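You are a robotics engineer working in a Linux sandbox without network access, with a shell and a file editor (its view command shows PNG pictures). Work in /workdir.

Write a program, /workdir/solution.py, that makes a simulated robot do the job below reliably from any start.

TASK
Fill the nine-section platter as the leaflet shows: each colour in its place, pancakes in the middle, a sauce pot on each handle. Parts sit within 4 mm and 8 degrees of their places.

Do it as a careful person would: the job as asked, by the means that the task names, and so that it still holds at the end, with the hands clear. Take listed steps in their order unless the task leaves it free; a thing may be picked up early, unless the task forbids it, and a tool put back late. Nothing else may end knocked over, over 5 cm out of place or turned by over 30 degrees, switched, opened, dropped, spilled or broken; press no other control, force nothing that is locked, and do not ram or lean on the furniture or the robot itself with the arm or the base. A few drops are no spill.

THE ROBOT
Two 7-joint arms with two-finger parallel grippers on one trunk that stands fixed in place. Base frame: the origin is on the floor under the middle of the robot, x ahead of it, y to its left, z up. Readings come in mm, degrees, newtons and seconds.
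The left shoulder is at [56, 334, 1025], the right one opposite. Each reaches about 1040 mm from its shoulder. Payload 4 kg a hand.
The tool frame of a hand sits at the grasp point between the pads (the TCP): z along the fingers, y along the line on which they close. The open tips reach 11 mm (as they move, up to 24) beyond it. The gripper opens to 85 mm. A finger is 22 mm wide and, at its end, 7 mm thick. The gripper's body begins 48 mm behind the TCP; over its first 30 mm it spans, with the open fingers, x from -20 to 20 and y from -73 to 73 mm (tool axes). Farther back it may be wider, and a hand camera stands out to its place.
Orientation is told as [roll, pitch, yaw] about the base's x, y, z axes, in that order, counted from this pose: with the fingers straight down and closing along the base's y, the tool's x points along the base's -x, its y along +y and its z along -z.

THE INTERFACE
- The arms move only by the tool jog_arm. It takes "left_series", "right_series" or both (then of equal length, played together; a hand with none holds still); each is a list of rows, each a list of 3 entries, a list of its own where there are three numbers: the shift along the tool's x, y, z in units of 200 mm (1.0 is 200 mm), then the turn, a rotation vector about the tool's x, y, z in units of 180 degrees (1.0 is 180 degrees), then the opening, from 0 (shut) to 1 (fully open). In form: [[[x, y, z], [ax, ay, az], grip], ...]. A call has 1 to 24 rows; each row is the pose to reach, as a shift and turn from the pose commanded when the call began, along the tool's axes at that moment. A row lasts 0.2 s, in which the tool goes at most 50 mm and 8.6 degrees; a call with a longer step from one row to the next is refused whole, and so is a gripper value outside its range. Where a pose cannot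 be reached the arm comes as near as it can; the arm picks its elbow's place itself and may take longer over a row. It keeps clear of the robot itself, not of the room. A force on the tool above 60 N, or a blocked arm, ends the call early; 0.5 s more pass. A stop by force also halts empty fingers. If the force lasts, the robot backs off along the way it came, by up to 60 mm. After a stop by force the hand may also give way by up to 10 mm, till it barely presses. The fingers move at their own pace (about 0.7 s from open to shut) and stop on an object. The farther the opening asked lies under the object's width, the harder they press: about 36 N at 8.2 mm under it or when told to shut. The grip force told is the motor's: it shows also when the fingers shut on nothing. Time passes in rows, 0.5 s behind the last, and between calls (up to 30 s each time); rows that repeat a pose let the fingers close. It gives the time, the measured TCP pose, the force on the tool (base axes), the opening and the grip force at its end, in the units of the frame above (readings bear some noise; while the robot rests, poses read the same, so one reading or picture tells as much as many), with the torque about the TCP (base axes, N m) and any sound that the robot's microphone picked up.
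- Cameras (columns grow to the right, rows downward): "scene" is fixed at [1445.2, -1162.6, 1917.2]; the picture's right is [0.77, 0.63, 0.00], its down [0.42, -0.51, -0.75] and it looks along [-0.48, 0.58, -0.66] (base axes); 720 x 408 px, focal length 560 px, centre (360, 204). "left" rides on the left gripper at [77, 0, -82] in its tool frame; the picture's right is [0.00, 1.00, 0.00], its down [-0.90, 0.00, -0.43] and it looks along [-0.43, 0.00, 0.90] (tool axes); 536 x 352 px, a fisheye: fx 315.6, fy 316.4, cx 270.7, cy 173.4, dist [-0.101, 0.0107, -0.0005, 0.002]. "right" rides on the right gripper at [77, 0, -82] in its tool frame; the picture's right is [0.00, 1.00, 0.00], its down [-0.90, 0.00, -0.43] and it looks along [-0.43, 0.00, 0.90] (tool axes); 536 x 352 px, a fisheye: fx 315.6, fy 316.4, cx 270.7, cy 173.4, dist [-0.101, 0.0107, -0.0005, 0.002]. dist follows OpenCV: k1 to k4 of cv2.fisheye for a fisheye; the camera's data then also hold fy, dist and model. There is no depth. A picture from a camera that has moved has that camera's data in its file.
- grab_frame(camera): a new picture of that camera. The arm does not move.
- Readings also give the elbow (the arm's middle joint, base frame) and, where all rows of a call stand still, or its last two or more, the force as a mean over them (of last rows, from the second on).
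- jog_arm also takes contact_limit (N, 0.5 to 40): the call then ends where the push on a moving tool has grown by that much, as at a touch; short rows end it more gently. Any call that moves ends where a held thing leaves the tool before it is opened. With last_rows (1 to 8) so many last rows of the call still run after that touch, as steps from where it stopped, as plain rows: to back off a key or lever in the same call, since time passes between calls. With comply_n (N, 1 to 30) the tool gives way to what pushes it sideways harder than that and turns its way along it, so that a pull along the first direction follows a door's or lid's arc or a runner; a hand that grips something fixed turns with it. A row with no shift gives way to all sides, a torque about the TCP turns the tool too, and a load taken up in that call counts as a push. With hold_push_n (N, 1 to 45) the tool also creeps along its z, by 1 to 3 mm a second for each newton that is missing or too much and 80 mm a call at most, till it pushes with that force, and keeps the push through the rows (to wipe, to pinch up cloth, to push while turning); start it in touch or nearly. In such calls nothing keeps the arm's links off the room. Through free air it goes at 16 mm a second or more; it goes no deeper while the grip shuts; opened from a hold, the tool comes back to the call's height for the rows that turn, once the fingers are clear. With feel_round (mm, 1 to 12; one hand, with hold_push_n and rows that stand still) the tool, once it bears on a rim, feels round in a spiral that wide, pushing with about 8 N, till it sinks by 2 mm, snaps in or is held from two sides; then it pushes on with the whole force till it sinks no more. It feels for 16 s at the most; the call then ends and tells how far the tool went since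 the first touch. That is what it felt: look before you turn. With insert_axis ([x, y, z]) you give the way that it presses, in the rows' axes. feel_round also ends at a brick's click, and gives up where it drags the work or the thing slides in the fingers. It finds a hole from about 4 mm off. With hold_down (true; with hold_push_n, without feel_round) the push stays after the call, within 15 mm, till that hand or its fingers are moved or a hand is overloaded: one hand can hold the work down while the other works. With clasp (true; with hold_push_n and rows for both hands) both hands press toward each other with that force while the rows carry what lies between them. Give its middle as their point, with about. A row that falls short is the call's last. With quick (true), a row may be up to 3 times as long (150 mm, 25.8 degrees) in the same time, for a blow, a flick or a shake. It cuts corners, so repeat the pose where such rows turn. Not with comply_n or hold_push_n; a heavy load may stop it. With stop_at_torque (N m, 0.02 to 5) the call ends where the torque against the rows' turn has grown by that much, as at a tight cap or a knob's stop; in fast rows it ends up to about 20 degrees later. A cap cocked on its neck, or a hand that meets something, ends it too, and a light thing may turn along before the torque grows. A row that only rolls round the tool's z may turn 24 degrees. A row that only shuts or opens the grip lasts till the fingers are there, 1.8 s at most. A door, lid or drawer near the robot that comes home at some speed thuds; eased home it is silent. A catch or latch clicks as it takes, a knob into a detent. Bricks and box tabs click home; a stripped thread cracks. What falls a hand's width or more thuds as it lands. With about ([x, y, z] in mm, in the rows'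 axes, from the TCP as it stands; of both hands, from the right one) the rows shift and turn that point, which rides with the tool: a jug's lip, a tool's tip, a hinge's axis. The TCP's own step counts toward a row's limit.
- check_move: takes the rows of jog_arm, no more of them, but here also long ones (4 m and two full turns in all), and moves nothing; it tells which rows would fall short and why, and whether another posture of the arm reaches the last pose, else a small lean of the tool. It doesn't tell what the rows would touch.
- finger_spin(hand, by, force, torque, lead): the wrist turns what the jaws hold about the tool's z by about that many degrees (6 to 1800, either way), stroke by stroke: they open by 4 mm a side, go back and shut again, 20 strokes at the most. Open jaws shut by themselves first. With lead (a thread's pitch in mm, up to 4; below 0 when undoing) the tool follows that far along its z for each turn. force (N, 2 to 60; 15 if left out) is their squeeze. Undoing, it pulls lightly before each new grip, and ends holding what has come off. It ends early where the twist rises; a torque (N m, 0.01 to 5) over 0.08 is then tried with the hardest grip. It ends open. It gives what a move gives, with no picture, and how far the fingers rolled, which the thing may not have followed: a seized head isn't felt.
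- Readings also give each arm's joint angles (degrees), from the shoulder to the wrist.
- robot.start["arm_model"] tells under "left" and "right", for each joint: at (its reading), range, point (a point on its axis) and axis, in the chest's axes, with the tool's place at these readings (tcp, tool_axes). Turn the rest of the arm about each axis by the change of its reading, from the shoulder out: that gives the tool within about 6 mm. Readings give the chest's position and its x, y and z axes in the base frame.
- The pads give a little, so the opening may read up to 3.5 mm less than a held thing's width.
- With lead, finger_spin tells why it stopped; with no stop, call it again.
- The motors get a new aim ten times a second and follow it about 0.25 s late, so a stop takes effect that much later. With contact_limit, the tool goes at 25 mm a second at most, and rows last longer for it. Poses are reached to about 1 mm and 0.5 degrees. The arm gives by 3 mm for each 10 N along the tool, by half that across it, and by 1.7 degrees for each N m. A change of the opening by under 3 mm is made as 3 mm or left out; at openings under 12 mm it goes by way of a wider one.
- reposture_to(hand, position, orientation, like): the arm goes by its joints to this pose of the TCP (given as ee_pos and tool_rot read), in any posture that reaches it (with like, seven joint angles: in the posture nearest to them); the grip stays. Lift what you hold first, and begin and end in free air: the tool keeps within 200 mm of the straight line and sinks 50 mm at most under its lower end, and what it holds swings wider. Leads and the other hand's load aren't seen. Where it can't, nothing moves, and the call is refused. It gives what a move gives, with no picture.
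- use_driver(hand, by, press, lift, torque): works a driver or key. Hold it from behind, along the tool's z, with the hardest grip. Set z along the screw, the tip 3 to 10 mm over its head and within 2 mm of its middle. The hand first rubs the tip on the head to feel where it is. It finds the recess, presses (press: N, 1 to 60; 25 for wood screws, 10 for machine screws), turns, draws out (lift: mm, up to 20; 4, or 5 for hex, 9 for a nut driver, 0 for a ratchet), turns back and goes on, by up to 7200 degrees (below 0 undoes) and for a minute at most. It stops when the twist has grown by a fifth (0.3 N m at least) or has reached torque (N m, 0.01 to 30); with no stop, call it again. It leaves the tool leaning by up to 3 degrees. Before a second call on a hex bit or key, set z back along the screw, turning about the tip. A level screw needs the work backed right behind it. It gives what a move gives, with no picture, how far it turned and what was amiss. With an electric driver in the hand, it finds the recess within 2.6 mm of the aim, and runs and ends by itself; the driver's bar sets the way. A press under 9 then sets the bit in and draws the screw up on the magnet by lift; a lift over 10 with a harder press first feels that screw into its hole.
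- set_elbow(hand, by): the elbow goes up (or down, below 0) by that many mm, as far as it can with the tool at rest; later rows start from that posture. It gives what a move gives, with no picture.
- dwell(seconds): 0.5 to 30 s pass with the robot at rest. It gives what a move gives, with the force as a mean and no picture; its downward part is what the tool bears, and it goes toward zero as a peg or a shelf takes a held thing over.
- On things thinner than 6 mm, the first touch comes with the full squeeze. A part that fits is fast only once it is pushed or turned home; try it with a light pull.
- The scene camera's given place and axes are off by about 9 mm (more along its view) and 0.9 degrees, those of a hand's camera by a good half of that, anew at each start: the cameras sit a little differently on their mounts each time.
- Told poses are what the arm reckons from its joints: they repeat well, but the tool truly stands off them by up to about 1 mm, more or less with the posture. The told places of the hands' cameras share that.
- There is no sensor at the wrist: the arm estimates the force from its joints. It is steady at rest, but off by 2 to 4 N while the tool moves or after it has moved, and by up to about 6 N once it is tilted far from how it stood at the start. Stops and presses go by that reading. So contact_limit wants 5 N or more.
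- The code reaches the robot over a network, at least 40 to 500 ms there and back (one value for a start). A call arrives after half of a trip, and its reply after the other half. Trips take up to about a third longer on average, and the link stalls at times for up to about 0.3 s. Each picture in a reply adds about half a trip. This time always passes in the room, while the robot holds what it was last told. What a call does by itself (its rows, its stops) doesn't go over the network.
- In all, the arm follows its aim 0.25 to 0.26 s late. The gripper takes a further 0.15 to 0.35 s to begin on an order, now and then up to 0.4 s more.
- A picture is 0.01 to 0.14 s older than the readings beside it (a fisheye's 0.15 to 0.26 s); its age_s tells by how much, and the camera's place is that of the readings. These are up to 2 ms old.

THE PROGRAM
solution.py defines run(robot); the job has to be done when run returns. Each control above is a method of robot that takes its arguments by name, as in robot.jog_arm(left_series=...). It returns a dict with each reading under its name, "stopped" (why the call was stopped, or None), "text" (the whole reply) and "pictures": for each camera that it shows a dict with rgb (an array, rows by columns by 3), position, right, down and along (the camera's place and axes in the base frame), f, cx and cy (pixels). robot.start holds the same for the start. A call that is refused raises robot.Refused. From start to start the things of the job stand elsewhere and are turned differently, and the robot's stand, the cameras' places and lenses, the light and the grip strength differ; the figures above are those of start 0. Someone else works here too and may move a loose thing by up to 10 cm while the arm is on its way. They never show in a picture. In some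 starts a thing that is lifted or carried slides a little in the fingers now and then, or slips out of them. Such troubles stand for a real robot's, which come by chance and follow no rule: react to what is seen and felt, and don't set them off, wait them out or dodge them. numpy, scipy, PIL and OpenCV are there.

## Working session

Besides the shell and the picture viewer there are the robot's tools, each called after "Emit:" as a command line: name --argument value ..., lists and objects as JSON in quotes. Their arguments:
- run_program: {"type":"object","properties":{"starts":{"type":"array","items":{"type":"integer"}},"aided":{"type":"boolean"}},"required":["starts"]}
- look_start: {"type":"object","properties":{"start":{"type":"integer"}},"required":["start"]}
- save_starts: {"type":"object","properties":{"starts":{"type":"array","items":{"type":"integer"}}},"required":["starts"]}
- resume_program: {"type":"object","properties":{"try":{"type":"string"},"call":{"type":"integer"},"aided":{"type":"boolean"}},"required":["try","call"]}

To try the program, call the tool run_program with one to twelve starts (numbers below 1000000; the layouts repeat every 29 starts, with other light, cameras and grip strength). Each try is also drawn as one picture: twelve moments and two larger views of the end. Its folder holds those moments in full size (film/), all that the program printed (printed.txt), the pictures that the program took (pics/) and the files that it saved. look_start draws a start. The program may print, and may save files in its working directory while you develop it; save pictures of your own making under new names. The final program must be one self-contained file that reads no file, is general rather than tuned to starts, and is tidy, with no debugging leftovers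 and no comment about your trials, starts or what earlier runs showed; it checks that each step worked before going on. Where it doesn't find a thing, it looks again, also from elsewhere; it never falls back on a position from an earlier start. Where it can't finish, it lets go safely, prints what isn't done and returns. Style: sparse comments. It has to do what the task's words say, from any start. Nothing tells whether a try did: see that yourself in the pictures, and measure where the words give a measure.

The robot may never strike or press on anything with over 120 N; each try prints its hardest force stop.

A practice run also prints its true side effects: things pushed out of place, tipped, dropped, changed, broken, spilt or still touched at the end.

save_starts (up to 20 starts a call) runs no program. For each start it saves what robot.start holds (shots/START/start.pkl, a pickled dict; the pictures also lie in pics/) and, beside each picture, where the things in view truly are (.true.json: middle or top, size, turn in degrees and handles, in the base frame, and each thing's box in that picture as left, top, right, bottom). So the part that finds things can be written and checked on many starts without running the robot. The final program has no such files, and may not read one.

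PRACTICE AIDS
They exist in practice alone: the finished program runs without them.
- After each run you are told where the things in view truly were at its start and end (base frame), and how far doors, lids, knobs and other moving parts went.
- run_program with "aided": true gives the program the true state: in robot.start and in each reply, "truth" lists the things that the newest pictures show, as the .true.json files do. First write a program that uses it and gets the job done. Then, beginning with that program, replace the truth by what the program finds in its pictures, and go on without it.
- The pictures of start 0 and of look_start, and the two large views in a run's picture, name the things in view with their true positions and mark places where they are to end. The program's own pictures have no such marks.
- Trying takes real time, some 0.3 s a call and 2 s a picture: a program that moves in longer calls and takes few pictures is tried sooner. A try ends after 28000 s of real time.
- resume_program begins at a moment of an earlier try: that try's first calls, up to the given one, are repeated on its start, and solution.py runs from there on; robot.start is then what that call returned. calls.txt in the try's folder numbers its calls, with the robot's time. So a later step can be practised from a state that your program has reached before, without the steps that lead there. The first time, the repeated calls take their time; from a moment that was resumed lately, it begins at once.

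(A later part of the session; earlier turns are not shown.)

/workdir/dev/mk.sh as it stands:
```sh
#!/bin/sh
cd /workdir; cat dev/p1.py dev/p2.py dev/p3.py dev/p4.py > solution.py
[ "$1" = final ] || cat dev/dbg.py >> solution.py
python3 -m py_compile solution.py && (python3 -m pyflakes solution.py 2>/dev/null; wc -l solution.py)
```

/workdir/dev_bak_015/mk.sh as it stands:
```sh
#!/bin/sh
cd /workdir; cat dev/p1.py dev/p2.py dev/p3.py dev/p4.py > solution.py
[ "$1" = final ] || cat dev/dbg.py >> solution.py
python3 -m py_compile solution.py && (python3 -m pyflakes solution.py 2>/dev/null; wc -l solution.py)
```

```bash
cd /workdir && cat dev/p3.py
```

```text
# ---------------------------------------------------------------- the arms

class Trouble(Exception):
    """A step didn't work out."""


class Stuck(Trouble):
    """Going on could do harm."""


def hand_pose(p, yaw, lean=(0, 0, 0)):
    """The tool's pose. At yaw 0 the fingers close along y and the camera is on the robot's side."""
    return pose(p, yaw, lean) @ DOWN


def backed_off(tool, by):
    """The pose from which open fingers come down past what they are to grip."""
    way = np.array([0, 0, 1]) - tool[2, 1] * tool[:3, 1]
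    return shifted(tool, by * way / np.linalg.norm(way))


def too_flat(tool):
    return tilt_of(tool @ DOWN) > 58


class Arm:
    REACH, WRIST, LEAST_TWIST, STEP, TURN = 728.0, 309.5, 24.0, 36.0, 8.0

    def __init__(self, robot, side):
        self.robot, self.side, self.sign = robot, side, 1 if side == 'left' else -1
        self.shoulder = np.add(robot.start['chest position'], (60, 330 * self.sign, 0))
        self.mount, self.white, self.opening = CAMERA_MOUNT, np.array(LIGHT, float), 85.0
        self.rest, self.tuned_afar = hand_pose((400, 480 * self.sign, 1140), 90), True
        self.read(robot.start)
        self.aim = self.tool

    def read(self, reply):
        self.tool = pose(reply[self.side + '_ee_pos'])
        self.tool[:3, :3] = Rotation.from_euler('xyz', reply[self.side + '_tool_rot'], degrees=True).as_matrix()
        self.tool = self.tool @ DOWN
        self.gap, self.squeeze = reply[self.side + '_finger_gap'], reply[self.side + '_finger_force']
        self.joints = reply[self.side + '_joint angles']

    def call(self, control, **arguments):
        try:
            reply = getattr(self.robot, control)(**arguments)
        except self.robot.Refused as refusal:
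            raise Trouble(f'{control} was refused: {refusal}')
        self.read(reply)
        if reply['stopped'] or control != 'jog_arm':
            self.aim = self.tool
        return reply['stopped']

    def look(self):
        return View(self, self.robot.grab_frame(camera=self.side)['pictures'][self.side], self.tool, self.gap)

    def stretch(self, T):
        """From the shoulder to the wrist."""
        return T[:3, 3] - self.WRIST * T[:3, 2] - self.shoulder

    def spare(self, T):
        return self.REACH - np.linalg.norm(self.stretch(T))

    def azimuth(self, T):
        x, y, _ = self.stretch(T)
        return np.degrees(np.arctan2(y, x))

    def twist(self, T):
        """The hand's yaw against the arm, from 0 to 360. The wrist can't turn through 0."""
        return (yaw_of(T @ DOWN) - self.azimuth(T)) % 360

    def can_turn(self, T):
        return abs(self.twist(T) - 180) < 180 - self.LEAST_TWIST - max(0, tilt_of(T @ DOWN) - 35)

    def can_bend(self, T):
        return T[:3, 2] @ heading(self.azimuth(T)) > -0.57

    def eased(self, T, most=6.0):
        """T, leaned away from the shoulder by up to `most` degrees if that brings it within reach."""
        lean = np.clip(-self.spare(T) / 4.8, 0, most)
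        return pose(T[:3, 3], turn=heading(self.azimuth(T) - 90) * lean) @ pose(-T[:3, 3]) @ T

    def path(self, start, end, step=STEP):
        """Poses from start to end, one a row, that begin and end gently."""
        a, b = (np.r_[T[:3, 3], self.azimuth(T) + self.twist(T), yaw_and_lean(T @ DOWN)[1]] for T in (start, end))
        turn = abs(b[3] - a[3]) + np.linalg.norm(b[4:] - a[4:])
        rows = max(np.linalg.norm(b[:3] - a[:3]) / step, turn / self.TURN)
        speeds = np.ones(1) if rows < 0.3 else np.r_[0.3, 0.7, np.ones(max(0, int(np.ceil(rows)) - 2)), 0.7, 0.3]
        return [hand_pose(q[:3], q[3], q[4:]) for q in a + (b - a) * np.cumsum(speeds)[:, None] / speeds.sum()]

    def play(self, targets, step, again=4, **options):
        """Run through poses; gives why the arm stopped early, or None."""
        poses = [T for a, b in zip((self.aim,) + targets, targets) for T in self.path(a, b, step)] + [targets[-1]]
        for chunk in np.array_split(np.arange(len(poses)), -(-len(poses) // 23)):
            steps = [inv(self.aim) @ poses[i] for i in chunk]
            rows = [[(T[:3, 3] / 200).tolist(), (rotvec(T) / 180).tolist(), self.opening / 85] for T in steps]
            stopped = self.call('jog_arm', **{self.side + '_series': rows}, **options)
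            if stopped and 'left the tool' in stopped:
                if not self.holds():
                    raise Trouble(f'what the {self.side} hand held slipped out')
                if again and len(targets) == 1:
                    return self.play(targets, step, again - 1, **options)
            if stopped:
                return stopped
            # Rows count from the commanded pose, which the readings only scatter about.
            trust = 0.25 + min(np.linalg.norm(steps[-1][:3, 3]) / 400, 0.45)
            self.aim = between(poses[chunk[-1]], self.tool, 1 if self.off(poses[chunk[-1]]) > 4 else trust)
        return None

    def off(self, T):
        """How far the tool is from T, with 1 degree counted as 1.5 mm."""
        error = inv(self.tool) @ T
        return max(np.linalg.norm(error[:3, 3]), 1.5 * np.linalg.norm(rotvec(error)))

    def move(self, *targets):
        stopped = self.play(targets, self.STEP)
        if not stopped and 4 < self.off(targets[-1]) < 15:
            stopped = self.play(targets[-1:], self.STEP)
        if stopped or self.off(targets[-1]) > 6:
            raise Trouble(f'the {self.side} arm did not arrive: {stopped or "out of reach"}')

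    def feel(self, *targets, force=7.0, step=10.0):
        """Move slowly and stop at a touch; gives how far short of the last target the tool is."""
        self.play(targets, step, contact_limit=force)
        return np.linalg.norm(self.tool[:3, 3] - targets[-1][:3, 3])

    def grip(self, opening):
        self.opening = float(np.clip(opening, 0, 85))
        for _ in range(3):
            if not self.call('jog_arm', **{self.side + '_series': [[[0, 0, 0], [0, 0, 0], self.opening / 85]]}):
                return

    def holds(self):
        return self.gap > self.opening + 2 or self.squeeze > 0.5

    def unfold(self):
        """Take the elbow-up posture that all later moves count on."""
        azimuth = self.azimuth(self.rest)
        like = [-self.sign * azimuth, 12, 0, 80, 0, 88, self.sign * (180 - self.twist(self.rest))]
        self.call('reposture_to', hand=self.side, position=self.rest[:3, 3].tolist(),
                  orientation=[0, 0, yaw_of(self.rest @ DOWN)], like=[float(angle) for angle in like])

    def lift_elbow(self):
        if abs(self.joints[2]) > 25:
            self.call('set_elbow', hand=self.side, by=80)


@functools.lru_cache(None)
def hand_points(gap):
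    """Points on the hand's surface, in the tool frame."""
    points = []
    for k, box in enumerate(hand_boxes(gap)):
        spacing = 3 if k < 2 else 5 if k < 4 else 12
        axes = [np.linspace(lo, hi, int(abs(hi - lo) / spacing) + 2) for lo, hi in box]
        grid = np.stack(np.meshgrid(*axes), -1).reshape(-1, 3)
        points.append(grid[((grid == grid.min(0)) | (grid == grid.max(0))).any(1)])
    points = np.vstack(points)
    wrist = (points[:, 2] <= -85) & (points[:, 0] <= 46)
    points[wrist, :2] *= np.minimum(1, 47 / (np.hypot(*points[wrist, :2].T) + 1e-9))[:, None]
    return points


# ---------------------------------------------------------------- ways to hold a part

class Grasp:
    """A way to hold a part. T is the tool's pose in the part's frame; only an `exact` grasp can seat the part.

    The fingers close along the y of `frame` and lean about it, and their tips reach `past` its origin.
    """

    def __init__(self, frame, lean, past, width, shut, cost=0.0, exact=False):
        self.width, self.shut, self.cost, self.exact = width, shut, cost, exact
        self.wide, self.loose = width + 12, width + 7
        self.T = frame @ pose(turn=(0, lean, 0)) @ DOWN @ pose((0, 0, past - finger_tip(width)))


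GRIPS = {'wedge': (56.8, 51), 'centre': (58, 52), 'stack': (43.5, 41), 'pot': (41.8, 37)}  # width, opening to ask


@functools.lru_cache(None)
def top_grasps(part):
    def grasp(yaw, lean, depth, exact, middle=(0, 0), grip=GRIPS[part.kind]):
        past = (depth / 2 - 11 * abs(np.sin(np.radians(lean)))) / np.cos(np.radians(lean))
        frame = pose((*middle, part.height - depth / 2), yaw)
        return Grasp(frame, lean, past, *grip, 0.4 * abs(lean) + 20 * (depth < 13), exact)

    slight, strong = (0, 5, -5), (0, 12, -12, 24, -24, 34, -34)
    if part.kind == 'wedge':
        # End to end, or else between a slanted side and the far corner; both slanted sides would squeeze it out.
        return ([grasp(yaw, lean, 14.5, True) for yaw in (90, 270) for lean in slight]
                + [grasp(yaw, lean, 19, False) for yaw in (90, 270) for lean in strong[1:]]
                + [grasp(yaw - 22.5 * s, lean, 19, False, (15.9, 5.2 * s), (65, 58))
                   for yaw in (0, 180) for s in (1, -1) for lean in strong])
    depths = {'centre': (13, 10), 'stack': (14, 9), 'pot': (13,)}[part.kind]
    return ([grasp(0, lean, depth, True) for lean in (strong[:3] if part.kind == 'pot' else slight) for depth in depths]
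            + [grasp(0, lean, 16, False) for lean in strong])


@functools.lru_cache(None)
def all_round_grasps(part):
    """Grasps for a part that has toppled. A wedge can also be taken by its top and bottom, near a corner."""
    leans, middle = np.arange(0, 360, 7.5), part.height / 2 + 1
    if part.kind != 'wedge':
        return [Grasp(pose((0, 0, middle)), lean, 2, *GRIPS[part.kind]) for lean in leans]
    return ([Grasp(pose((0, y, middle), yaw), lean, 1, *GRIPS['wedge'])
             for y in (6, -6) for yaw in (90, 270) for lean in leans]
            + [Grasp(pose((x, y, middle), turn=(roll, 0, 0)), lean, 7, 33, 26, 4)
               for x, y in ((16, 16), (16, -16), (-13, 0)) for roll in (90, -90) for lean in leans[::2]])


def equivalents(part, T):
    """The poses in which the part looks the same as at T."""
    return [T @ pose(yaw=yaw) for yaw in np.arange(0, 360, part.symmetry or 15)]
```

```bash
cd /workdir && sed -n 1,400p dev/p4.py
```

```text
# ---------------------------------------------------------------- what is where

class Scene:
    """What is known of the counter and the things on it. A part whose pose is None has not been found."""
    TRAY_RIM = 12.0

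    def __init__(self):
        self.parts, self.platter = make_parts(), make_platter()
        self.ground, self.back = COUNTER_HEIGHT, np.inf
        self.places = self.leaflet = self.counter = None

    def bodies(self, *but):
        names = [b.name for b in but]
        return [b for b in (self.platter, *self.parts.values()) if b.T is not None and b.name not in names]

    def near(self, T, distance, *but):
        return [b for b in self.bodies(*but) if apart(b.T, T) < distance + b.radius]

    def goal(self, part):
        return self.platter.T @ self.places[part.name]

    def is_at(self, part, T):
        error = inv(T) @ part.T
        turn = abs(wrap(yaw_of(error), part.symmetry)) if part.symmetry else 0
        return np.hypot(*error[:2, 3]) < 3.2 and -6 < error[2, 3] < 4 and turn < 5.5 and tilt_of(error) < 4.5

    def seated(self, part):
        return part.T is not None and self.is_at(part, self.goal(part))

    def rides(self, part):
        """Whether the part stands on the platter."""
        return part.T is not None and not part.held and self.platter.distance([part.T[:3, 3] * (1, 1, 0) + (
            0, 0, self.platter.T[2, 3] + 2)])[0] < 0

    def set_platter(self, T):
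        if self.platter.T is not None:
            for part in filter(self.rides, self.parts.values()):
                part.T = T @ inv(self.platter.T) @ part.T
        self.platter.T = T

    def room(self, tool, gap, *but):
        """The least distance between the hand and anything else."""
        points = apply(tool, hand_points(round(gap)))
        above = points[:, 2] - self.ground - self.TRAY_RIM * (hand_points(round(gap))[:, 2] < -45)
        room = min(above.min(), self.back - points[:, 0].max())
        for body in self.near(tool, 150, *but):
            away = np.hypot(*(points - body.T[:3, 3]).T[:2])
            low = points[(points[:, 2] < body.top() + 10) & (away < body.extent() + 12)]
            if len(low):
                room = min(room, body.distance(low).min())
        if self.leaflet is not None and apart(self.leaflet.T, tool) < 450:
            room = min(room, self.leaflet.distance(points).min() - 2)
        return room

    def height_over(self, route, part):
        """How high the foot of a part has to be to pass along a route."""
        steps = np.vstack([np.linspace(a[:2, 3], b[:2, 3], 30) for a, b in zip(route, route[1:])])
        tops = [b.top() for b in self.bodies(part)
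                if np.linalg.norm(steps - b.T[:2, 3], axis=1).min() < b.extent() + part.extent() + 5]
        return max(tops + [self.ground + 22]) + 14

    def measure(self, body, view, spread, frame=None, leniency=0.0):
        """Fit a body about where it is thought to be; None unless it shows clearly."""
        fit = Fit(body, [view], self.near(body.T, body.radius + 120, body), spread, frame)
        clear = fit.quality > QUALITY_LIMIT[body.kind] - leniency and fit.count >= min(40, 0.25 * len(body.points))
        return fit if clear else None

    def has_colour(self, part, view):
        if part.kind == 'centre':
            return True
        gaps = colour_gaps(view, part, self.near(part.T, 120, part), self.kin(part))
        return gaps is not None and gaps[part.name] < min(min(gaps.values()) + 0.2, COLOUR_LIMIT[part.kind])

    def kin(self, body):
        return [b for b in (self.platter, *self.parts.values()) if b.kind == body.kind]

    def confirm(self, part, view, slack=3.0):
        """Update a part that is about where it was thought to be, standing or tilted."""
        fit = self.measure(part, view, [slack, slack, 2.5, 0.4, 0.4, slack])
        if fit is None or fit.quality < 0.75:
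            tilted = self.measure(part, view, [slack, slack, 4, 5, 5, slack])
            if tilted and tilted.quality > (fit.quality if fit else 0.6) + 0.12:
                fit = tilted
        if fit:
            part.settle(fit.T)
        return fit is not None

    def confirm_seated(self, part, view):
        """Whether the part shows in its place. There its rim blurs into those of its neighbours."""
        goal, slack = self.goal(part), 2.2 if part.kind == 'stack' else 1.5
        leniency = 0.15 if self.seated(part) and part.kind in ('wedge', 'centre') else 0
        fit = self.measure(part.at(goal), view, [slack, slack, 1.2, 0.4, 0.4, 1.5], leniency=leniency)
        seated = fit is not None and self.is_at(part.at(fit.T), goal) and self.has_colour(part.at(fit.T), view)
        if seated:
            part.T = fit.T
        return seated

    def confirm_platter(self, view, slack=2.0):
        fit = self.measure(self.platter, view, [slack, slack, 1.5, 0.15, 0.15, 0.5 * slack])
        if fit:
            self.set_platter(levelled(fit.T))
        return fit is not None

    def find_platter(self, views):
        riders = [p for p in self.parts.values() if self.platter.T is not None and self.rides(p)]
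        found = sightings(views, [self.platter], self.bodies(self.platter, *riders), self.ground)
        if found:
            T = levelled(max(found, key=lambda s: s.quality).T)
            if self.platter.T is not None and abs(wrap(yaw_of(T) - yaw_of(self.platter.T))) > 90:
                T = T @ pose(yaw=180)
            self.set_platter(T)
        return bool(found)

    def find(self, parts, views):
        """Search the views for parts; gives those that were not found."""
        missing = list(parts)
        for kind in ('wedge', 'centre', 'pot', 'stack'):
            wanted = [p for p in parts if p.kind == kind]
            if not wanted:
                continue
            known = self.bodies(*missing)
            found = [s for s in sightings(views, self.kin(wanted[0]), known, self.ground + 3)
                     if all(apart(s.T, b.T) > 30 for b in known if b is not self.platter)]
            cost = np.array([[s.gaps[p.name] + 1 - s.quality for s in found] for p in wanted]).reshape(len(wanted), -1)
            for i, k in zip(*linear_sum_assignment(np.minimum(cost, 0.9))):
                gaps = found[k].gaps
                if cost[i, k] < 0.9 and gaps[wanted[i].name] < min(gaps.values()) + 0.08:
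                    wanted[i].T = found[k].T
                    missing.remove(wanted[i])
        self.back = max([b.T[0, 3] + 105 for b in self.bodies()] + [self.back if self.back < np.inf else 0])
        return missing

    def find_near(self, part, views):
        """Search views of one place for a part that may lie anyhow, also on top of others."""
        others, found = self.near(part.T, 200, part), []
        poses = fallen_poses(part, views, others, self.ground)
        for merit in sorted(poses)[-4:]:
            if merit > max(0.15, max(poses) - 0.08):
                body = right_way_up(part.at(poses[merit]), views, others)
                for _ in range(2):
                    fit = Fit(body, views, others, [2.5, 2.5, 3, 4, 4, 4])
                    body.T = fit.T
                found.append((fit.quality + merit, fit))
        goal = part.at(self.goal(part))
        if apart(part.T, goal.T) < 50 and any(self.has_colour(goal, view) for view in views):
            fit = Fit(goal, views, others, [2, 2, 1.5, 0.5, 0.5, 2])
            found.append((fit.quality + 0.2, fit))
        found = [(score, fit) for score, fit in found if fit.quality > QUALITY_LIMIT[part.kind] - 0.17]
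        if found:
            part.settle(max(found, key=lambda option: option[0])[1].T)
        return bool(found)

    def taken(self, *but):
        """The counter's map with the loose things where they are now."""
        taken = self.counter.taken.copy()
        for body in self.bodies(*but):
            taken |= self.counter.footprint(body, body.T, 2) > 0
        return taken

    def free_spots(self, part):
        """Points on the bare counter with room for a hand, those near the part and the platter first."""
        room = cv2.distanceTransform((~self.taken(part)).astype(np.uint8), cv2.DIST_L2, 5) * Counter.CELL
        i, j = (np.array(np.nonzero(room[::12, ::12] > 62)) * 12)
        spots = np.c_[self.counter.xs[i], self.counter.ys[j], np.full(len(i), self.ground)]
        way = sum(np.linalg.norm(spots - b.T[:3, 3], axis=1) for b in (part, self.platter))
        return spots[np.argsort(way)]

    def platter_routes(self):
        """Shifts of the platter over the bare counter, the cost of each, and a function that gives a route."""
        counter, T, n = self.counter, self.platter.T, 61
        taken = self.taken(self.platter, *filter(self.rides, self.parts.values())).astype(np.float32)
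        i, j = np.rint((T[:2, 3] - (counter.xs[0], counter.ys[0])) / counter.CELL).astype(int)
        overlap = 0
        for margin, weight in ((3, 0.5), (16, 0.01)):
            shape = np.pad(counter.footprint(self.platter, T, margin), 90)[i:i + 181, j:j + 181].astype(np.float32)
            overlap = overlap + weight * np.pad(cv2.filter2D(taken, -1, shape), 150, constant_values=1e4)
        toll = 1 + np.maximum(overlap[i:i + 301:5, j:j + 301:5].ravel(), 0)
        cells = np.stack(np.unravel_index(np.arange(n * n), (n, n)), 1) - n // 2
        a, b = cKDTree(cells).query_pairs(2.3, output_type='ndarray').T
        length = 10 * np.linalg.norm(cells[a] - cells[b], axis=1)
        graph = csr_matrix((length * (toll[a] + toll[b]) / 2, (a, b)), (n * n, n * n))
        cost, before = dijkstra(graph, False, n * n // 2, return_predecessors=True)

        def route(k):
            chain = [k]
            while before[chain[-1]] >= 0:
                chain.append(before[chain[-1]])
            return cv2.approxPolyDP(10 * cells[chain[::-1]].astype(np.float32), 5, False)[1:, 0]

        return 10.0 * cells, cost, route


# ---------------------------------------------------------------- the job

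# A part is taken at `start` and brought to its `place` in the platter's frame, or else to a `spot` on the counter.
Plan = collections.namedtuple('Plan', 'arm part grasp start place spot')


class Job:
    HOVER, TRIES = 65.0, 11
    SURVEY = {'right': [(680, -270), (665, -80), (520, -90)], 'left': [(520, 210), (665, 110), (690, 320), (670, 520)]}
    # A wedge drops between its neighbours from farther out, where there is more room, and then passes the rim.
    WAY_IN = {'wedge': [(5, 0, 39), (5, 0, 23), (-1.2, 0, 23), (-1.2, 0, -0.6)], 'centre': [(0, 0, 37), (0, 0, -0.8)],
              'stack': [(0, 0, 16), (0, 0, -0.8)], 'pot': [(0, 0, 15), (0, 0, -0.8)]}
    # These stand out too little for a deep grip, so they are let go just short of the floor.
    SHORT = {'centre': 2.0, 'stack': 4.0}

    def __init__(self, robot):
        self.right, self.left = self.arms = Arm(robot, 'right'), Arm(robot, 'left')
        self.scene, self.home, self.slid = Scene(), None, False
        self.pinches = self.shoves = 0
        self.tries, self.failures, self.put_off = (collections.Counter() for _ in range(3))

    # ---- getting about

    def route(self, arm, start, end):
        """Poses that lead from start to end, round the leaflet if need be."""
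        def turned(T, p):
            return arm.eased(hand_pose(p, yaw_of(T @ DOWN), yaw_and_lean(T @ DOWN)[1]))

        middle = (start[:3, 3] + end[:3, 3]) / 2
        routes = [[end]]
        for p in (middle, middle + (-60, 90, 0), (470, middle[1], middle[2]), middle + (-60, -90, 0)):
            routes.append([turned(start, p), turned(end, p), end])
        least = min(10, *(self.scene.room(T, arm.opening, *self.scene.bodies()) - 1.5 for T in (start, end)))
        rooms = []
        for route in routes:
            poses = [T for a, b in zip([start] + route, route) for T in arm.path(a, b, 25)]
            if all(arm.can_turn(T) for T in route[:-1]):
                rooms.append((min(self.scene.room(T, arm.opening, *self.scene.bodies()) for T in poses), route))
                if rooms[-1][0] >= least:
                    return route
        room, route = max(rooms, key=lambda option: option[0])
        if room < 0:
            raise Trouble('there is no free way for the hand')
        return route

    def travel(self, arm, target):
        """Take an empty hand to a pose above everything."""
        for other in self.arms:
            if other is not arm and other.off(other.rest) > 20:
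                other.move(*self.route(other, other.tool, other.rest))
        arm.lift_elbow()
        arm.move(*self.route(arm, arm.tool, target))

    def rise(self, arm):
        """Up and away from what the fingers are round."""
        height = max(self.scene.ground + 110 - arm.tool[2, 3], 0)
        if height > 5:
            clear = backed_off(arm.tool, min(height, 22 + 80 * abs(arm.tool[2, 1])))
            arm.move(arm.eased(clear), arm.eased(raised(clear, height + arm.tool[2, 3] - clear[2, 3])))

    def nearest_arm(self, T):
        return min(self.arms, key=lambda arm: np.linalg.norm(T[:2, 3] - arm.shoulder[:2]))

    def views_of(self, T, arm=None, height=170, twists=(180, 90, 270), aside=0):
        """Pictures from above a place, each with the hand turned another way and moved `aside` to its camera's side."""
        arm = arm or self.nearest_arm(T)
        out = T[:3, 3] - arm.shoulder
        azimuth, distance = np.degrees(np.arctan2(out[1], out[0])), np.clip(np.hypot(*out[:2]), 380, 660 - aside / 2)
        p = arm.shoulder * (1, 1, 0) + distance * heading(azimuth) + (0, 0, self.scene.ground + height)
        arm.opening = 85.0
        for yaw in azimuth + np.array(twists):
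            poses = (arm.eased(hand_pose(p - aside * heading(yaw) + by, yaw))
                     for by in ((0, 0, 0), (-30, 50, 0), (-90, 90, 0)))
            tool = next((tool for tool in poses if self.scene.room(tool, 85) > 8), None)
            if tool is not None:
                self.travel(arm, tool)
                yield arm.look()

    # ---- looking round

    def read_leaflet(self):
        for arm, y in ((self.right, -650), (self.right, -480), (self.right, -790), (self.right, -250),
                       (self.left, 150), (self.left, 420), (self.left, 680)):
            self.travel(arm, hand_pose((425, y, self.scene.ground + 285), 0 if arm.can_turn(
                hand_pose((425, y, 0), 0)) else 30, (0, -45, 0)))
            leaflet = Leaflet(arm.look(), self.scene.ground)
            self.scene.places = leaflet.layout() if leaflet.quality > 0.75 else None
            if self.scene.places:
                self.scene.leaflet = leaflet.obstacle()
                return leaflet.view
        raise Trouble('the leaflet could not be read')

    def sweep(self, yaw, shift=0):
        views = []
        for arm in self.arms:
            arm.opening = 85.0
            for x, y in self.SURVEY[arm.side]:
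                tool = hand_pose((x + shift, y, self.scene.ground + 190), yaw)
                if self.scene.room(tool, 85) > 8:
                    self.travel(arm, tool)
                    views.append(arm.look())
        return views

    def tune(self, arm):
        """Calibrate an arm's camera over the platter; gives the pictures."""
        for height in (130, 170):
            views = list(self.views_of(self.scene.platter.T, arm, height, (270, 180, 90)))
            T = calibrate(arm, views, self.scene.platter)
            if T is not None:
                self.scene.set_platter(T)
                arm.tuned_afar = apart(views[0].tool, T) > 60
                return views
            self.scene.find_platter(views)
        raise Trouble(f'the {arm.side} camera could not be calibrated')

    def survey(self):
        scene = self.scene
        leaflet_view = self.read_leaflet()
        views = []
        for yaw, shift in ((180, 0), (120, -40), (240, -80)):
            views += self.sweep(yaw, shift)
            for arm in self.arms:
                arm.white = np.median([view.background() for view in views if view.arm is arm], 0)
            if scene.find_platter(views):
                break
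        else:
            raise Trouble('the platter was not found')
        views += self.tune(self.left) + self.tune(self.right)
        self.home, scene.ground = scene.platter.T, scene.platter.T[2, 3]
        scene.leaflet = Leaflet(leaflet_view, scene.ground).obstacle()
        scene.counter = Counter(views, scene.ground, scene.platter)
        missing = scene.find(list(scene.parts.values()), views)
        for yaw, shift in ((240, -20), (120, -60)):
            if missing:
                missing = scene.find(missing, self.sweep(yaw, shift))

    def search(self, part, fell=False):
        """Look for a part round where it was, then all over the counter."""
        scene = self.scene
        for height, twists in ((160, (60, 180, 300)), (210, (240, 120, 35))) if part.T is not None else ():
            if scene.find_near(part, list(self.views_of(part.T, None, height, twists, 35))):
                if tilt_of(part.T) > 45:
                    # Seen from both ends, it shows which is its top.
                    axis = np.degrees(np.arctan2(part.T[1, 2], part.T[0, 2])) - self.nearest_arm(part.T).azimuth(part.T)
                    twists = np.sort(np.clip((axis + np.array([0, 90, 180, 270])) % 360, 35, 325))
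                    scene.find_near(part, list(self.views_of(part.T, None, 140, twists, 50)))
                return
        for yaw, shift in ((180, 0), (120, -70), (240, -30)):
            if not scene.find([part], self.sweep(yaw, shift)):
                return
        part.T = None
        if fell:
            raise Stuck(f'{part.name}: not found after a fall, and it may lie in the way')
        self.tries[part.name] += 4
        raise Trouble(f'{part.name}: not found')

    def search_platter(self):
        scene = self.scene
        for view in self.views_of(scene.platter.T, height=190):
            if scene.confirm_platter(view) or (scene.find_platter([view]) and scene.confirm_platter(view)):
                return
        if not any(scene.find_platter(self.sweep(yaw, shift)) for yaw, shift in ((180, 0), (120, -70))):
            raise Stuck('the platter was not found')

    def inspect(self):
        """Measure every part on the platter anew."""
        scene = self.scene
        self.search_platter()
        unseen = list(filter(scene.rides, scene.parts.values()))
        for view in self.views_of(scene.platter.T, height=150, twists=(180, 90, 270, 135)):
            if scene.confirm_platter(view):
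                unseen = [part for part in unseen if not scene.confirm_seated(part, view)]
            if not unseen:
                break
        for part in filter(scene.seated, unseen):
            self.search(part, fell=True)

    # ---- planning

    def stance(self, arm, part, grasp, poses, gap, seat=False):
        """The cost of holding the part at the best of `poses`, and that pose. To seat it, the hand can't be eased."""
        options = []
        for T in poses:
            tool = T @ grasp.T
            spare = arm.spare(raised(tool, 48)) if seat else min(arm.spare(tool) + 12, arm.spare(raised(tool, 70)) + 28)
            if spare > 0 and not too_flat(tool) and arm.can_turn(tool) and arm.can_bend(tool):
                options.append((0.3 * max(0, 40 - spare) + ((arm.twist(tool) - 180) / 90) ** 4 + 8 * tool[2, 1] ** 2, T))
        best = (np.inf, None)
        for strain, T in sorted(options, key=lambda option: option[0]):
            if strain < best[0]:
                tool = arm.eased(T @ grasp.T)
                room = min(self.scene.room(backed_off(tool, by), gap, part) for by in (0, 25, self.HOVER))
                if room > (0 if seat else 1.2) and strain + 2 * max(0, 7 - room) < best[0]:
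                    best = (strain + 2 * max(0, 7 - room), T)
        return best

    def holds(self, part, T, grasps, seat=False):
        """(cost, arm, grasp, pose) for each way to hold the part at T, the best first."""
        found, poses = [], equivalents(part, T)
        for arm, grasp in itertools.product(self.arms, grasps):
            cost, best = self.stance(arm, part, grasp, poses, grasp.loose if seat else grasp.wide, seat)
            if best is not None:
                lean = 0.1 * tilt_of(best @ grasp.T @ DOWN)
                found.append((cost + lean + grasp.cost + 2.5 * self.failures[arm, grasp], arm, grasp, best))
        return sorted(found, key=lambda hold: hold[0])
```

```bash
cd /workdir && sed -n 401,790p dev/p4.py; echo ------; cat dev/dbg.py; echo -----; cat dev/inject.py
```

```text
    def spot_for(self, part, arm, grasp, ways_to_lie, next_holds=()):
        """A pose on the bare counter that the grasp can bring the part to, and one of `next_holds` take it from."""
        ways_to_lie = [rest for rest in ways_to_lie if not too_flat(rest @ grasp.T)]
        for spot, yaw, rest in itertools.product(self.scene.free_spots(part)[:150], range(0, 360, 30), ways_to_lie):
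            T = pose(spot, yaw) @ rest
            if (abs(arm.twist(T @ grasp.T) - 180) < 130 and self.stance(arm, part, grasp, [T], grasp.wide, True)[0] < 11
                    and (not next_holds or any(self.stance(a, part, g, equivalents(part, T), g.wide)[0] < 11
                                               for a, g in next_holds))):
                return T
        return None

    def plan(self, part):
        """A way to bring the part to its place, or to a spot from where it can be taken there; else None."""
        goal = raised(self.scene.goal(part), self.SHORT.get(part.kind, 0))
        picks = self.holds(part, part.T, top_grasps(part))
        endings = self.holds(part, goal, [grasp for grasp in top_grasps(part) if grasp.exact], seat=True)
        direct = [(a + b, arm, grasp, start, end) for a, arm, grasp, start in picks
                  for b, other, same, end in endings if other is arm and same is grasp]
        if direct:
            _, arm, grasp, start, end = min(direct, key=lambda option: option[0])
            return Plan(arm, part, grasp, start, inv(self.scene.platter.T) @ end, None)
        plan = endings and self.plan_aside(part, picks, rests(part)[0], [ending[1:3] for ending in endings[:4]])
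        return plan or (self.plan_righting(part) if tilt_of(part.T) > 10 else None)

    def plan_aside(self, part, picks, ways_to_lie, next_holds=()):
        picks = [pick for pick in picks if not all(too_flat(rest @ pick[2].T) for rest in ways_to_lie)]
        for _, arm, grasp, start in picks[:6]:
            spot = self.spot_for(part, arm, grasp, ways_to_lie, next_holds)
            if spot is not None:
                return Plan(arm, part, grasp, start, None, spot)
        return None

    def plan_righting(self, part):
        """A way to set a toppled part down upright, or else lying so that the next grip brings it nearer to that."""
        picks, next_holds = self.holds(part, part.T, all_round_grasps(part)), []
        for ways_to_lie in rests(part):
            plan = self.plan_aside(part, picks, ways_to_lie, next_holds)
            if plan:
                return plan
            next_holds = [(arm, grasp) for arm in self.arms for grasp in all_round_grasps(part)
                          if not all(too_flat(rest @ grasp.T) for rest in ways_to_lie)]
        return None

    def plan_room(self, part):
        """A way to set aside a neighbour that keeps the hand from the part or from its place."""
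        scene = self.scene
        near = dict.fromkeys(b for T in (part.T, scene.goal(part)) for b in scene.near(T, 55, part, scene.platter))
        for other in sorted(near, key=lambda b: (scene.seated(b), apart(b.T, part.T))):
            T, other.T = other.T, None
            helps = self.plan(part)
            other.T = T
            plan = helps and self.plan_aside(other, self.holds(other, T, top_grasps(other)), rests(other)[0])
            if plan:
                self.put_off[other] = self.put_off[part] + 1
                return plan
        self.tries[part.name] += 1
        raise Trouble(f'{part.name}: no way to take it to its place')

    # ---- handling parts

    def take(self, arm, part, grasp):
        """Grip a part; False if it has to be planned anew."""
        scene, planned = self.scene, part.T
        hover = arm.eased(backed_off(planned @ grasp.T, self.HOVER + 30 * (tilt_of(planned) > 30)))
        arm.opening = grasp.wide
        self.travel(arm, hover)
        view = arm.look()
        if scene.confirm(part, view):
            for other in scene.near(part.T, 70, part, scene.platter):
                if not scene.rides(other) and view.shows(other) and not scene.confirm(other, view):
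                    scene.find([other], [view])
        else:
            if scene.rides(part):
                self.search_platter()
            if scene.find([part], [view]):
                self.search(part)
            if np.abs(part.distance(apply(planned, part.corners))).max() > 6 or planned[:3, 2] @ part.T[:3, 2] < 0.98:
                return False
            part.T = min(equivalents(part, part.T), key=lambda T: np.linalg.norm(rotvec(inv(planned) @ T)))
            arm.opening = grasp.wide
            self.travel(arm, hover)
        tool = arm.eased(part.T @ grasp.T, 3)
        if apart(planned, part.T) > 15 or scene.room(tool, grasp.wide, part) < 0.5:
            return False
        arm.move(arm.eased(backed_off(tool, 28 + 20 * (tilt_of(planned) > 30))))
        if arm.feel(tool) > 2.5:
            raise Trouble(f'{part.name}: the fingers met something')
        if not scene.confirm(part, arm.look(), 1.5):
            raise Trouble(f'{part.name}: not between the fingers')
        tool = arm.eased(part.T @ grasp.T, 3)
        if arm.off(tool) > 1.5:
            arm.feel(tool)
        if part.kind == 'stack':
            # The pancakes give way, so each further grip has to be a little narrower.
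            arm.grip(grasp.shut - min(0.8 * self.pinches, 2))
            arm.call('dwell', seconds=1.5)
            self.pinches += 1
        else:
            arm.grip(grasp.shut)
        if abs(arm.gap - grasp.width) > 4.5 or not arm.holds():
            raise Trouble(f'{part.name}: the grip missed')
        part.held, part.grip = True, inv(part.T) @ arm.tool
        return True

    def carry(self, arm, part, grasp, to):
        """Bring a held part above a pose and measure how it sits in the fingers; gives the picture."""
        scene, end = self.scene, to @ part.grip
        try:
            low = shifted(end, (0, 0, arm.tool[2, 3] - end[2, 3]))
            route = self.route(arm, raised(arm.tool, 45), raised(low, 45))
            foot = scene.height_over([arm.tool] + route, part) + 30 * (to[:3, 2] @ part.T[:3, 2] < 0.8 or to[2, 2] < 0.8)
            up = arm.eased(raised(arm.tool, max(0, foot - part.foot())))
            if arm.off(up) > 4 and arm.feel(up, force=15) > 4:
                raise Trouble(f'{part.name}: it did not come up')
            arm.move(*self.route(arm, arm.tool, arm.eased(raised(end, foot - part.at(to).foot()))))
        finally:
            part.T = arm.tool @ inv(part.grip)
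        view, model = arm.look(), make_stack(arm.gap).at(part.T) if part.kind == 'stack' else part
        fits = [scene.measure(model, view, spread, arm.tool)
                for spread in ([1.5, 0.7, 1.5, 0.7, 0.7, 0.9], [3.5, 1.0, 5, 1, 6, 1.5])]
        fit = fits[1] if fits[1] and (not fits[0] or fits[1].quality > fits[0].quality + 0.06) else fits[0]
        fit = fit or scene.measure(model, view, [6, 1.5, 9, 2, 15, 3], arm.tool)
        if fit is None or not (arm.holds() or fit.quality > 0.7):
            raise Trouble(f'{part.name}: it is not in the fingers as it was')
        part.T, part.grip = fit.T, inv(fit.T) @ arm.tool
        return view

    def let_go(self, arm, part, grasp):
        part.T, part.held = arm.tool @ inv(part.grip), False
        arm.grip(max(grasp.loose, arm.gap + 6))
        self.rise(arm)

    def set_down(self, arm, part, grasp, spot):
        self.carry(arm, part, grasp, spot)
        arm.move(arm.eased(raised(spot @ part.grip, 10)))
        arm.feel(arm.eased(raised(spot @ part.grip, 0 if part.kind == 'stack' else -3)), force=6)
        self.let_go(arm, part, grasp)
        part.T = shifted(spot, (part.T[:3, 3] - spot[:3, 3]) * (1, 1, 0))

    def sight_platter(self, arm, view):
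        """Measure the platter from where the hand is, or else from higher up."""
        scene = self.scene
        for higher in (0, 70):
            if higher:
                arm.move(arm.eased(raised(arm.tool, higher), 12))
                view = arm.look()
            if scene.confirm_platter(view) or (scene.find_platter([view]) and scene.confirm_platter(view)):
                return
        raise Trouble('the platter is not where it was')

    def insert(self, arm, part, grasp, place):
        """Lower a held part into its place on the platter."""
        scene, way, moved = self.scene, [pose(offset) for offset in self.WAY_IN[part.kind]], False
        for _ in range(4):
            above = scene.platter.T @ place @ way[0]
            if arm.spare(above @ part.grip) < -4 or not arm.can_turn(above @ part.grip):
                raise Trouble(f'{part.name}: its place is out of reach')
            self.sight_platter(arm, self.carry(arm, part, grasp, above))
            part.T, goal = arm.tool @ inv(part.grip), scene.platter.T @ place
            if apart(goal @ way[0], above) > 6:
                if moved or self.shoves > 2:
                    raise Stuck('the platter keeps moving')
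                moved, self.shoves = True, self.shoves + 1
                continue
            if scene.room(goal @ part.grip, grasp.loose, part) < -1.5:
                raise Trouble(f'{part.name}: it sits askew in the fingers')
            tools = [goal @ offset @ part.grip for offset in way]
            arm.move(tools[0])
            if arm.feel(*tools[1:], step=3.5) < 5.5:
                if part.kind == 'wedge':
                    arm.feel(shifted(arm.aim, 2.0 * goal[:3, 0]))
                self.let_go(arm, part, grasp)
                part.T = pose((*goal[:2, 3], scene.goal(part)[2, 3]), yaw_of(goal))
                view = arm.look()
                if not (scene.confirm_platter(view) and scene.confirm_seated(part, view)):
                    self.inspect()
                return
            part.T = arm.tool @ inv(part.grip)
        raise Trouble(f'{part.name}: it did not go in')

    def transfer(self, part):
        """Take a part one step on: to its place, or to where it can be gripped better."""
        scene = self.scene
        if self.tries[part.name] % 4 == 0:
            scene.find([other for other in scene.parts.values() if not scene.rides(other)], self.sweep(180))
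        if part.T is None:
            self.search(part)
        self.fetch_platter()
        plan = self.plan(part)
        if (plan is None or plan.place is None) and not scene.rides(part):
            self.put_off[part] += 1
            if self.put_off[part] <= (1 if plan else 2):
                return
        if plan is None:
            self.search(part)
            plan = self.plan(part) or self.plan_room(part)
        arm, part, grasp, part.T, place, spot = plan
        try:
            if self.take(arm, part, grasp):
                if spot is None:
                    self.insert(arm, part, grasp, place)
                else:
                    self.set_down(arm, part, grasp, spot)
        except Trouble:
            self.failures[arm, grasp] += 1
            self.recover(arm, part, grasp)
            raise

    def recover(self, arm, part, grasp):
        """Put down what the hand still holds, free the hand and look for what it lost."""
        scene, lost = self.scene, False
        try:
            if part.held and arm.holds():
                part.T = arm.tool @ inv(part.grip)
                spot = self.spot_for(part, arm, grasp, sum(rests(part), []))
                if spot is not None:
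                    self.set_down(arm, part, grasp, spot)
        except Trouble as trouble:
            print(trouble)
        if part.held:
            if arm.holds():
                arm.feel(raised(arm.tool, scene.ground - 3 - part.at(arm.tool @ inv(part.grip)).foot()), force=6)
            part.T, part.held, lost = arm.tool @ inv(part.grip), False, True
        arm.grip(max(arm.opening, grasp.loose))
        self.rise(arm)
        try:
            if apart(arm.tool, scene.platter.T) < 210:
                self.search_platter()
        finally:
            if lost:
                self.search(part, fell=True)

    # ---- sliding the platter

    def fetch_platter(self):
        """Slide the platter to where the arms reach the empty places, if they don't as it stands."""
        scene = self.scene
        empty = not any(map(scene.rides, scene.parts.values()))
        todo = [part for part in scene.parts.values() if part.T is not None and not scene.seated(part)]

        def bother(T, shifts, margin):
            total = np.zeros(len(shifts))
            for part in todo:
                tool = T @ scene.places[part.name] @ pose((0, 0, part.height + 56)) @ DOWN
                spare = {arm: arm.REACH - np.linalg.norm(arm.stretch(tool) + np.c_[shifts, 0 * shifts[:, 0]], axis=1)
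                         + (40 if part.kind == 'pot' else 0) for arm in self.arms}
                total += 150 * (spare[self.nearest_arm(part.T)] < margin) + 3000 * (np.maximum(*spare.values()) < margin)
            return total

        turns = [scene.platter.T @ pose(yaw=yaw) for yaw in (0, 180)[:1 + empty]]
        here = [bother(T, np.zeros((1, 2)), 5)[0] for T in turns]
        scene.platter.T = turns[np.argmin(here)]
        if min(here) < (1 if empty else 400):
            return
        shifts, cost, route = scene.platter_routes()
        totals = np.array([cost + bother(T, shifts, 18) for T in turns])
        turn, k = np.unravel_index(totals.argmin(), totals.shape)
        if totals.min() < min(here) and shifts[k].any():
            scene.platter.T = turns[turn]
            self.slide_platter([shifted(turns[turn], (*by, 0)) for by in route(k)])
            for arm in self.arms:
                if arm.tuned_afar and empty:
                    self.tune(arm)

    def return_platter(self):
        scene = self.scene
        shifts, cost, route = scene.platter_routes()
        k = np.argmin(cost + 6 * np.linalg.norm(scene.platter.T[:2, 3] + shifts - self.home[:2, 3], axis=1))
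        yaw = yaw_of(scene.platter.T) + wrap(yaw_of(self.home) - yaw_of(scene.platter.T), 180)
        if shifts[k].any():
            self.slide_platter([pose(scene.platter.T[:3, 3] + (*by, 0), yaw) for by in route(k)])

    def slide_platter(self, route):
        """Grip a handle by its edges and slide the platter through some poses."""
        scene, start, options = self.scene, self.scene.platter.T, []
        for arm, end, yaw, lean in itertools.product(self.arms, (0, 180), (0, 180), (0, 8, -8)):
            grip = (pose(yaw=end) @ pose((130, 0, 1.0 + 0.12 * abs(lean)), yaw) @ pose(turn=(0, lean, 0)) @ DOWN
                    @ pose((0, 0, -finger_tip(60))))
            tools = [T @ grip for T in [start] + route]
            spare = min(arm.spare(tool) for tool in tools)
            if spare > 3 and all(arm.can_turn(tool) and abs(arm.twist(tool) - arm.twist(tools[0])) < 90 for tool in tools):
                room = min(scene.room(raised(tool, 10), 72, *filter(scene.rides, scene.parts.values()), scene.platter)
                           for tool in tools)
                options.append((abs(lean) + 0.3 * max(0, 40 - spare) + 3 * max(0, 10 - room)
                                + ((arm.twist(tools[0]) - 180) / 90) ** 4, arm, grip))
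        if not options:
            raise Trouble('no handle of the platter is within reach')
        _, arm, grip = min(options, key=lambda option: option[0])
        arm.opening = 72.0
        self.travel(arm, arm.eased(raised(start @ grip, 95)))
        if not scene.confirm_platter(arm.look(), 3):
            self.search_platter()
            raise Trouble('the platter was not where it had been')
        try:
            arm.move(arm.eased(raised(scene.platter.T @ grip, 25)))
            if arm.feel(scene.platter.T @ grip) > 3:
                raise Trouble('the fingers met something beside the handle')
            arm.grip(48)
            if not 50 < arm.gap < 63:
                raise Trouble('the grip missed the handle')
            self.slid, grip = True, inv(scene.platter.T) @ arm.tool
            for T in route:
                short = arm.feel(raised(T @ grip, 0.6), force=18)
                scene.set_platter(pose((*(arm.tool @ inv(grip))[:2, 3], start[2, 3]), yaw_of(arm.tool @ inv(grip))))
                if short > 8:
                    raise Trouble('the platter met something')
        finally:
            arm.grip(72)
            self.rise(arm)
            if not scene.confirm_platter(arm.look(), 5):
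                self.search_platter()

    # ---- all of it

    def next_part(self):
        """The colours first, the nearest of them ahead, then the middle, then the sauces."""
        scene = self.scene
        for part in filter(scene.rides, scene.parts.values()):
            if not scene.seated(part) and self.tries[part.name] >= self.TRIES:
                raise Stuck(f'{part.name}: it lies in the way')
        for kind in ('wedge', 'centre', 'stack', 'pot'):
            waiting = [part for part in scene.parts.values()
                       if part.kind == kind and not scene.seated(part) and self.tries[part.name] < self.TRIES]
            if waiting and (kind != 'stack' or scene.seated(scene.parts[CENTRE])):
                return min(waiting, key=lambda part: (np.inf,) if part.T is None else (
                    self.put_off[part], not scene.rides(part), self.nearest_arm(part.T) is self.left,
                    apart(part.T, scene.platter.T)))
        return None

    def astray(self):
        T = self.scene.platter.T
        return self.slid and (apart(T, self.home) > 25 or abs(wrap(yaw_of(T) - yaw_of(self.home), 180)) > 12)

    def fill(self):
        checked, troubles = True, 0
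        while True:
            part = self.next_part()
            try:
                if not checked and (part is None or part.kind == 'centre'):
                    checked = True
                    self.inspect()
                elif part is not None:
                    self.tries[part.name] += 1
                    checked = False
                    self.transfer(part)
                elif self.astray() and self.tries['platter'] < 4:
                    self.tries['platter'] += 1
                    checked = False
                    self.return_platter()
                else:
                    return
            except Trouble as trouble:
                troubles += 1
                if isinstance(trouble, Stuck) or troubles > 15:
                    raise
                print(trouble)

    def finish(self):
        for arm in self.arms:
            try:
                self.rise(arm)
                arm.opening = 85.0
                arm.move(*self.route(arm, arm.tool, arm.rest))
            except Trouble as trouble:
                print(trouble)
        scene = self.scene
        undone = [name for name, part in scene.parts.items() if scene.places is None or not scene.seated(part)]
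        if undone:
            print('Not in place:', ', '.join(undone))
        if self.astray():
            print('The platter is not back where it stood.')
        if not undone:
            print('The platter is filled.')


def run(robot):
    job = Job(robot)
    try:
        for arm in job.arms:
            arm.unfold()
        job.survey()
        job.fill()
    except Trouble as trouble:
        print(trouble)
    job.finish()
------


# ======== development logging (not part of the final program)
import pickle as _pk, time as _time, traceback as _tb
np.set_printoptions(precision=1, suppress=True, linewidth=200)
_LOG = {'views': [], 'fits': []}; _F = open('trace.txt', 'w'); _N = [0, 0.0]
def _t(*a): print('%3d %5.0f' % tuple(_N), *a, file=_F, flush=True)
def _p(T): return 'None' if T is None else '(%.1f %.1f %.1f|%.1f t%.1f)' % (*T[:3, 3], yaw_of(T), tilt_of(T))
def _wrap(cls, name, after=None, before=None):
    f = getattr(cls, name)
    def g(self, *a, **k):
        if before: before(self, *a, **k)
        r = f(self, *a, **k)
        if after: after(r, self, *a, **k)
        return r
    setattr(cls, name, g)
_read = Arm.read
def _r(self, reply): _read(self, reply); self.force = reply[self.side + '_ft_force']; _N[1] = reply['time_s']; self.text = reply.get('text', '')
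Arm.read = _r
def _call(r, self, control, **k):
    _N[0] += 1
    snd = [l for l in self.text.split('\n') if 'sound' in l.lower()]
    _t('   ', self.side[0], control[:3], k.get('contact_limit', ''), _p(self.tool @ DOWN), 'gap', self.gap, self.squeeze, 'F', self.force, 'j3', self.joints[2], 'j7', self.joints[6], (r or '').replace('the commanded pose','')[:95], *snd)
_wrap(Arm, 'call', _call)
def _look(v, self):
    _N[0] += 1; v.n = _N[0]; _t('    look', self.side[0], v.n)
    _LOG['views'].append(dict(n=v.n, side=self.side, tool=v.tool, gap=v.gap, focal=v.focal, centre=v.centre, lens=v.lens))
_wrap(Arm, 'look', _look)
_fit = Fit.__init__; _LAST = [None]
def _f(self, *a, **k): _fit(self, *a, **k); _LAST[0] = self
Fit.__init__ = _f
def _meas(r, self, body, view, spread, frame=None, leniency=0):
    f = _LAST[0]; d = inv(body.T) @ f.T
    _t('      fit', body.name, 'HELD' if body.held else '', 'OK' if r else 'FAIL', 'q%.2f n%d' % (f.quality, f.count), 'd', d[:3, 3], rotvec(d), _p(f.T))
    _LOG['fits'].append(dict(n=view.n, name=body.name, T0=body.T, T=f.T, spread=spread, frame=frame, q=f.quality, count=f.count, ok=bool(r), held=body.held, mount=view.arm.mount, white=view.arm.white, others={b.name: b.T for b in self.bodies(body)}))
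_wrap(Scene, 'measure', _meas)
_wrap(Scene, 'find', lambda r, s, parts, views: parts and _t('  find', [(p.name, _p(p.T)) for p in parts if p not in r], 'MISSING', [p.name for p in r]))
_wrap(Scene, 'find_near', lambda r, s, part, views: _t('  find_near', part.name, r, _p(part.T)), lambda s, part, views: _LOG.setdefault('near', []).append(dict(name=part.name, T=part.T, ns=[v.n for v in views], ground=s.ground, places=s.places, others={b.name: b.T for b in s.bodies(part)})))
_wrap(Scene, 'find_platter', lambda r, s, views: _t('  find_platter', r, _p(s.platter.T)))
_wrap(Job, 'tune', lambda r, s, arm: (_LOG.__setitem__(arm.side, (arm.mount, arm.white)), _t('  tuned', arm.side, arm.mount[:3, 3] - CAMERA_MOUNT[:3, 3], rotvec(arm.mount @ inv(CAMERA_MOUNT)), _p(s.scene.platter.T))))
for _n in ('plan', 'plan_room'):
    _wrap(Job, _n, lambda r, s, part, _n=_n: _t('PLAN', part.name, 'NONE') if r is None else _t(_n.upper(), r.part.name, r.arm.side, 'exact' if r.grasp.exact else 'rough', _p(r.grasp.T @ DOWN), 'c%.0f w%.0f' % (r.grasp.cost, r.grasp.width), 'from', _p(r.start), 'spot', _p(r.spot), 'cpu %.0f' % _time.process_time()))
_wrap(Job, 'slide_platter', None, lambda s, route: _t('SLIDE', _p(s.scene.platter.T), [_p(T) for T in route]))
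for _n in ('inspect', 'search', 'search_platter', 'recover', 'set_down'):
    _wrap(Job, _n, None, lambda s, *a, _n=_n, **k: _t(_n.upper()))
def _err(s, part):
    if part.T is None: return 'None'
    e = inv(s.scene.goal(part)) @ part.T
    return '%s %s %.1f' % (part.name[:9], e[:3, 3], wrap(yaw_of(e), part.symmetry) if part.symmetry else 0)
_wrap(Job, 'insert', lambda r, s, arm, part, *a: _t('PLACED', _err(s, part), s.scene.seated(part)))
_wrap(Job, 'inspect', lambda r, s: _t('INSPECTED', [_err(s, p) for p in s.scene.parts.values() if s.scene.rides(p)]))
def _tr(self, *a): Exception.__init__(self, *a); _t('TROUBLE', *a)
Trouble.__init__ = _tr
_run = run
def run(robot):
    try: _run(robot)
    except Exception: _t(_tb.format_exc()); print(_tb.format_exc())
    finally: _t('END cpu %.0f' % _time.process_time()); _pk.dump(_LOG, open('log.pkl', 'wb'))
-----


# ======== practice only: let parts fall near the end of their way
import sys as _sys
_rng = np.random.default_rng(); _dropped = set(); _move = Arm.move
def _mv(self, *targets):
    fr = _sys._getframe(1)
    if fr.f_code.co_name == 'carry' and _sys._getframe(2).f_code.co_name == 'insert':
        part, grasp = fr.f_locals['part'], fr.f_locals['grasp']
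        if part.name not in _dropped and np.linalg.norm(self.tool[:2, 3] - targets[-1][:2, 3]) > 150:
            _dropped.add(part.name)
            if _rng.random() < 0.6:
                poses = [T for a, b in zip((self.aim,) + targets, targets) for T in self.path(a, b, 6)]
                back = _rng.uniform(5, 120)
                k = max(i for i, T in enumerate(poses) if apart(T, targets[-1]) > back)
                _move(self, poses[k]); self.grip(grasp.width + 4); self.grip(grasp.shut)
                _t('INJECTED', part.name, 'back %.0f' % back)
                raise Trouble('injected drop')
    return _move(self, *targets)
Arm.move = _mv
```

```bash
cd /workdir && dev/mk.sh && cat dev/s.sh dev/chk.py
```

```text
1938 solution.py
#!/bin/sh
# summary of runs
for p in "$@"; do for d in /workdir/runs/$p*; do echo "== $d"; grep -E "PLAN|PLACED|TROUBLE|SLIDE|left the tool|END|Error|SEARCH$" $d/trace.txt | sed -E 's/ (exact|rough) \([^|]*\|/ \1 (/; s/ spot None cpu [0-9]*//; s/ +/ /g' | cut -c1-150; done; done
# usage: python3 dev/chk.py < lines "x y yaw; cucumber x y z yaw; ..." pasted from the report
import sys,re,numpy as np
A={'carrot':0,'red cabbage':45,'cucumber':90,'egg yolk':135,'beef':180,'egg white':225,'red pepper':270,'mushroom':315}
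for line in sys.stdin:
    if 'platter' not in line: continue
    T={m[0].strip():np.array(list(map(float,m[1:]))) for m in re.findall(r'([a-z\- ]+?) middle \[([-\d.]+), ([-\d.]+), ([-\d.]+)\], turned ([-\d.]+)',line)}
    P=T['lacquer platter']; best=None
    for flip in (0,180):
        out=[]
        def e(n,r,a,z,yaw=None,per=360):
            t=T[n]; ang=np.radians(P[3]+flip+a); d=np.hypot(*(t[:2]-P[:2]-r*np.array([np.cos(ang),np.sin(ang)])))
            y=0 if yaw is None else (t[3]-P[3]-flip-a-yaw+per/2)%per-per/2
            out.append((d,abs(t[2]-z),abs(y),n))
        for n,a in A.items(): e(n+' dish',58.5,a,872,-90)
        e('eight-sided dish',0,0,878,0,45); e('pancake stack',0,0,898); e('soy sauce pot',121.5,0,869); e('mustard pot',121.5,180,869)
        if best is None or max(out)[0]<max(best)[0]: best=out
    print(line[:12].split()[0],'max xy %.1f (%s) z %.0f yaw %.0f'%(max(best)[0],max(best)[3],max(o[1] for o in best),max(o[2] for o in best)),'OK' if max(best)[0]<4 and max(o[1] for o in best)<3 and max(o[2] for o in best)<8 else 'BAD')
```

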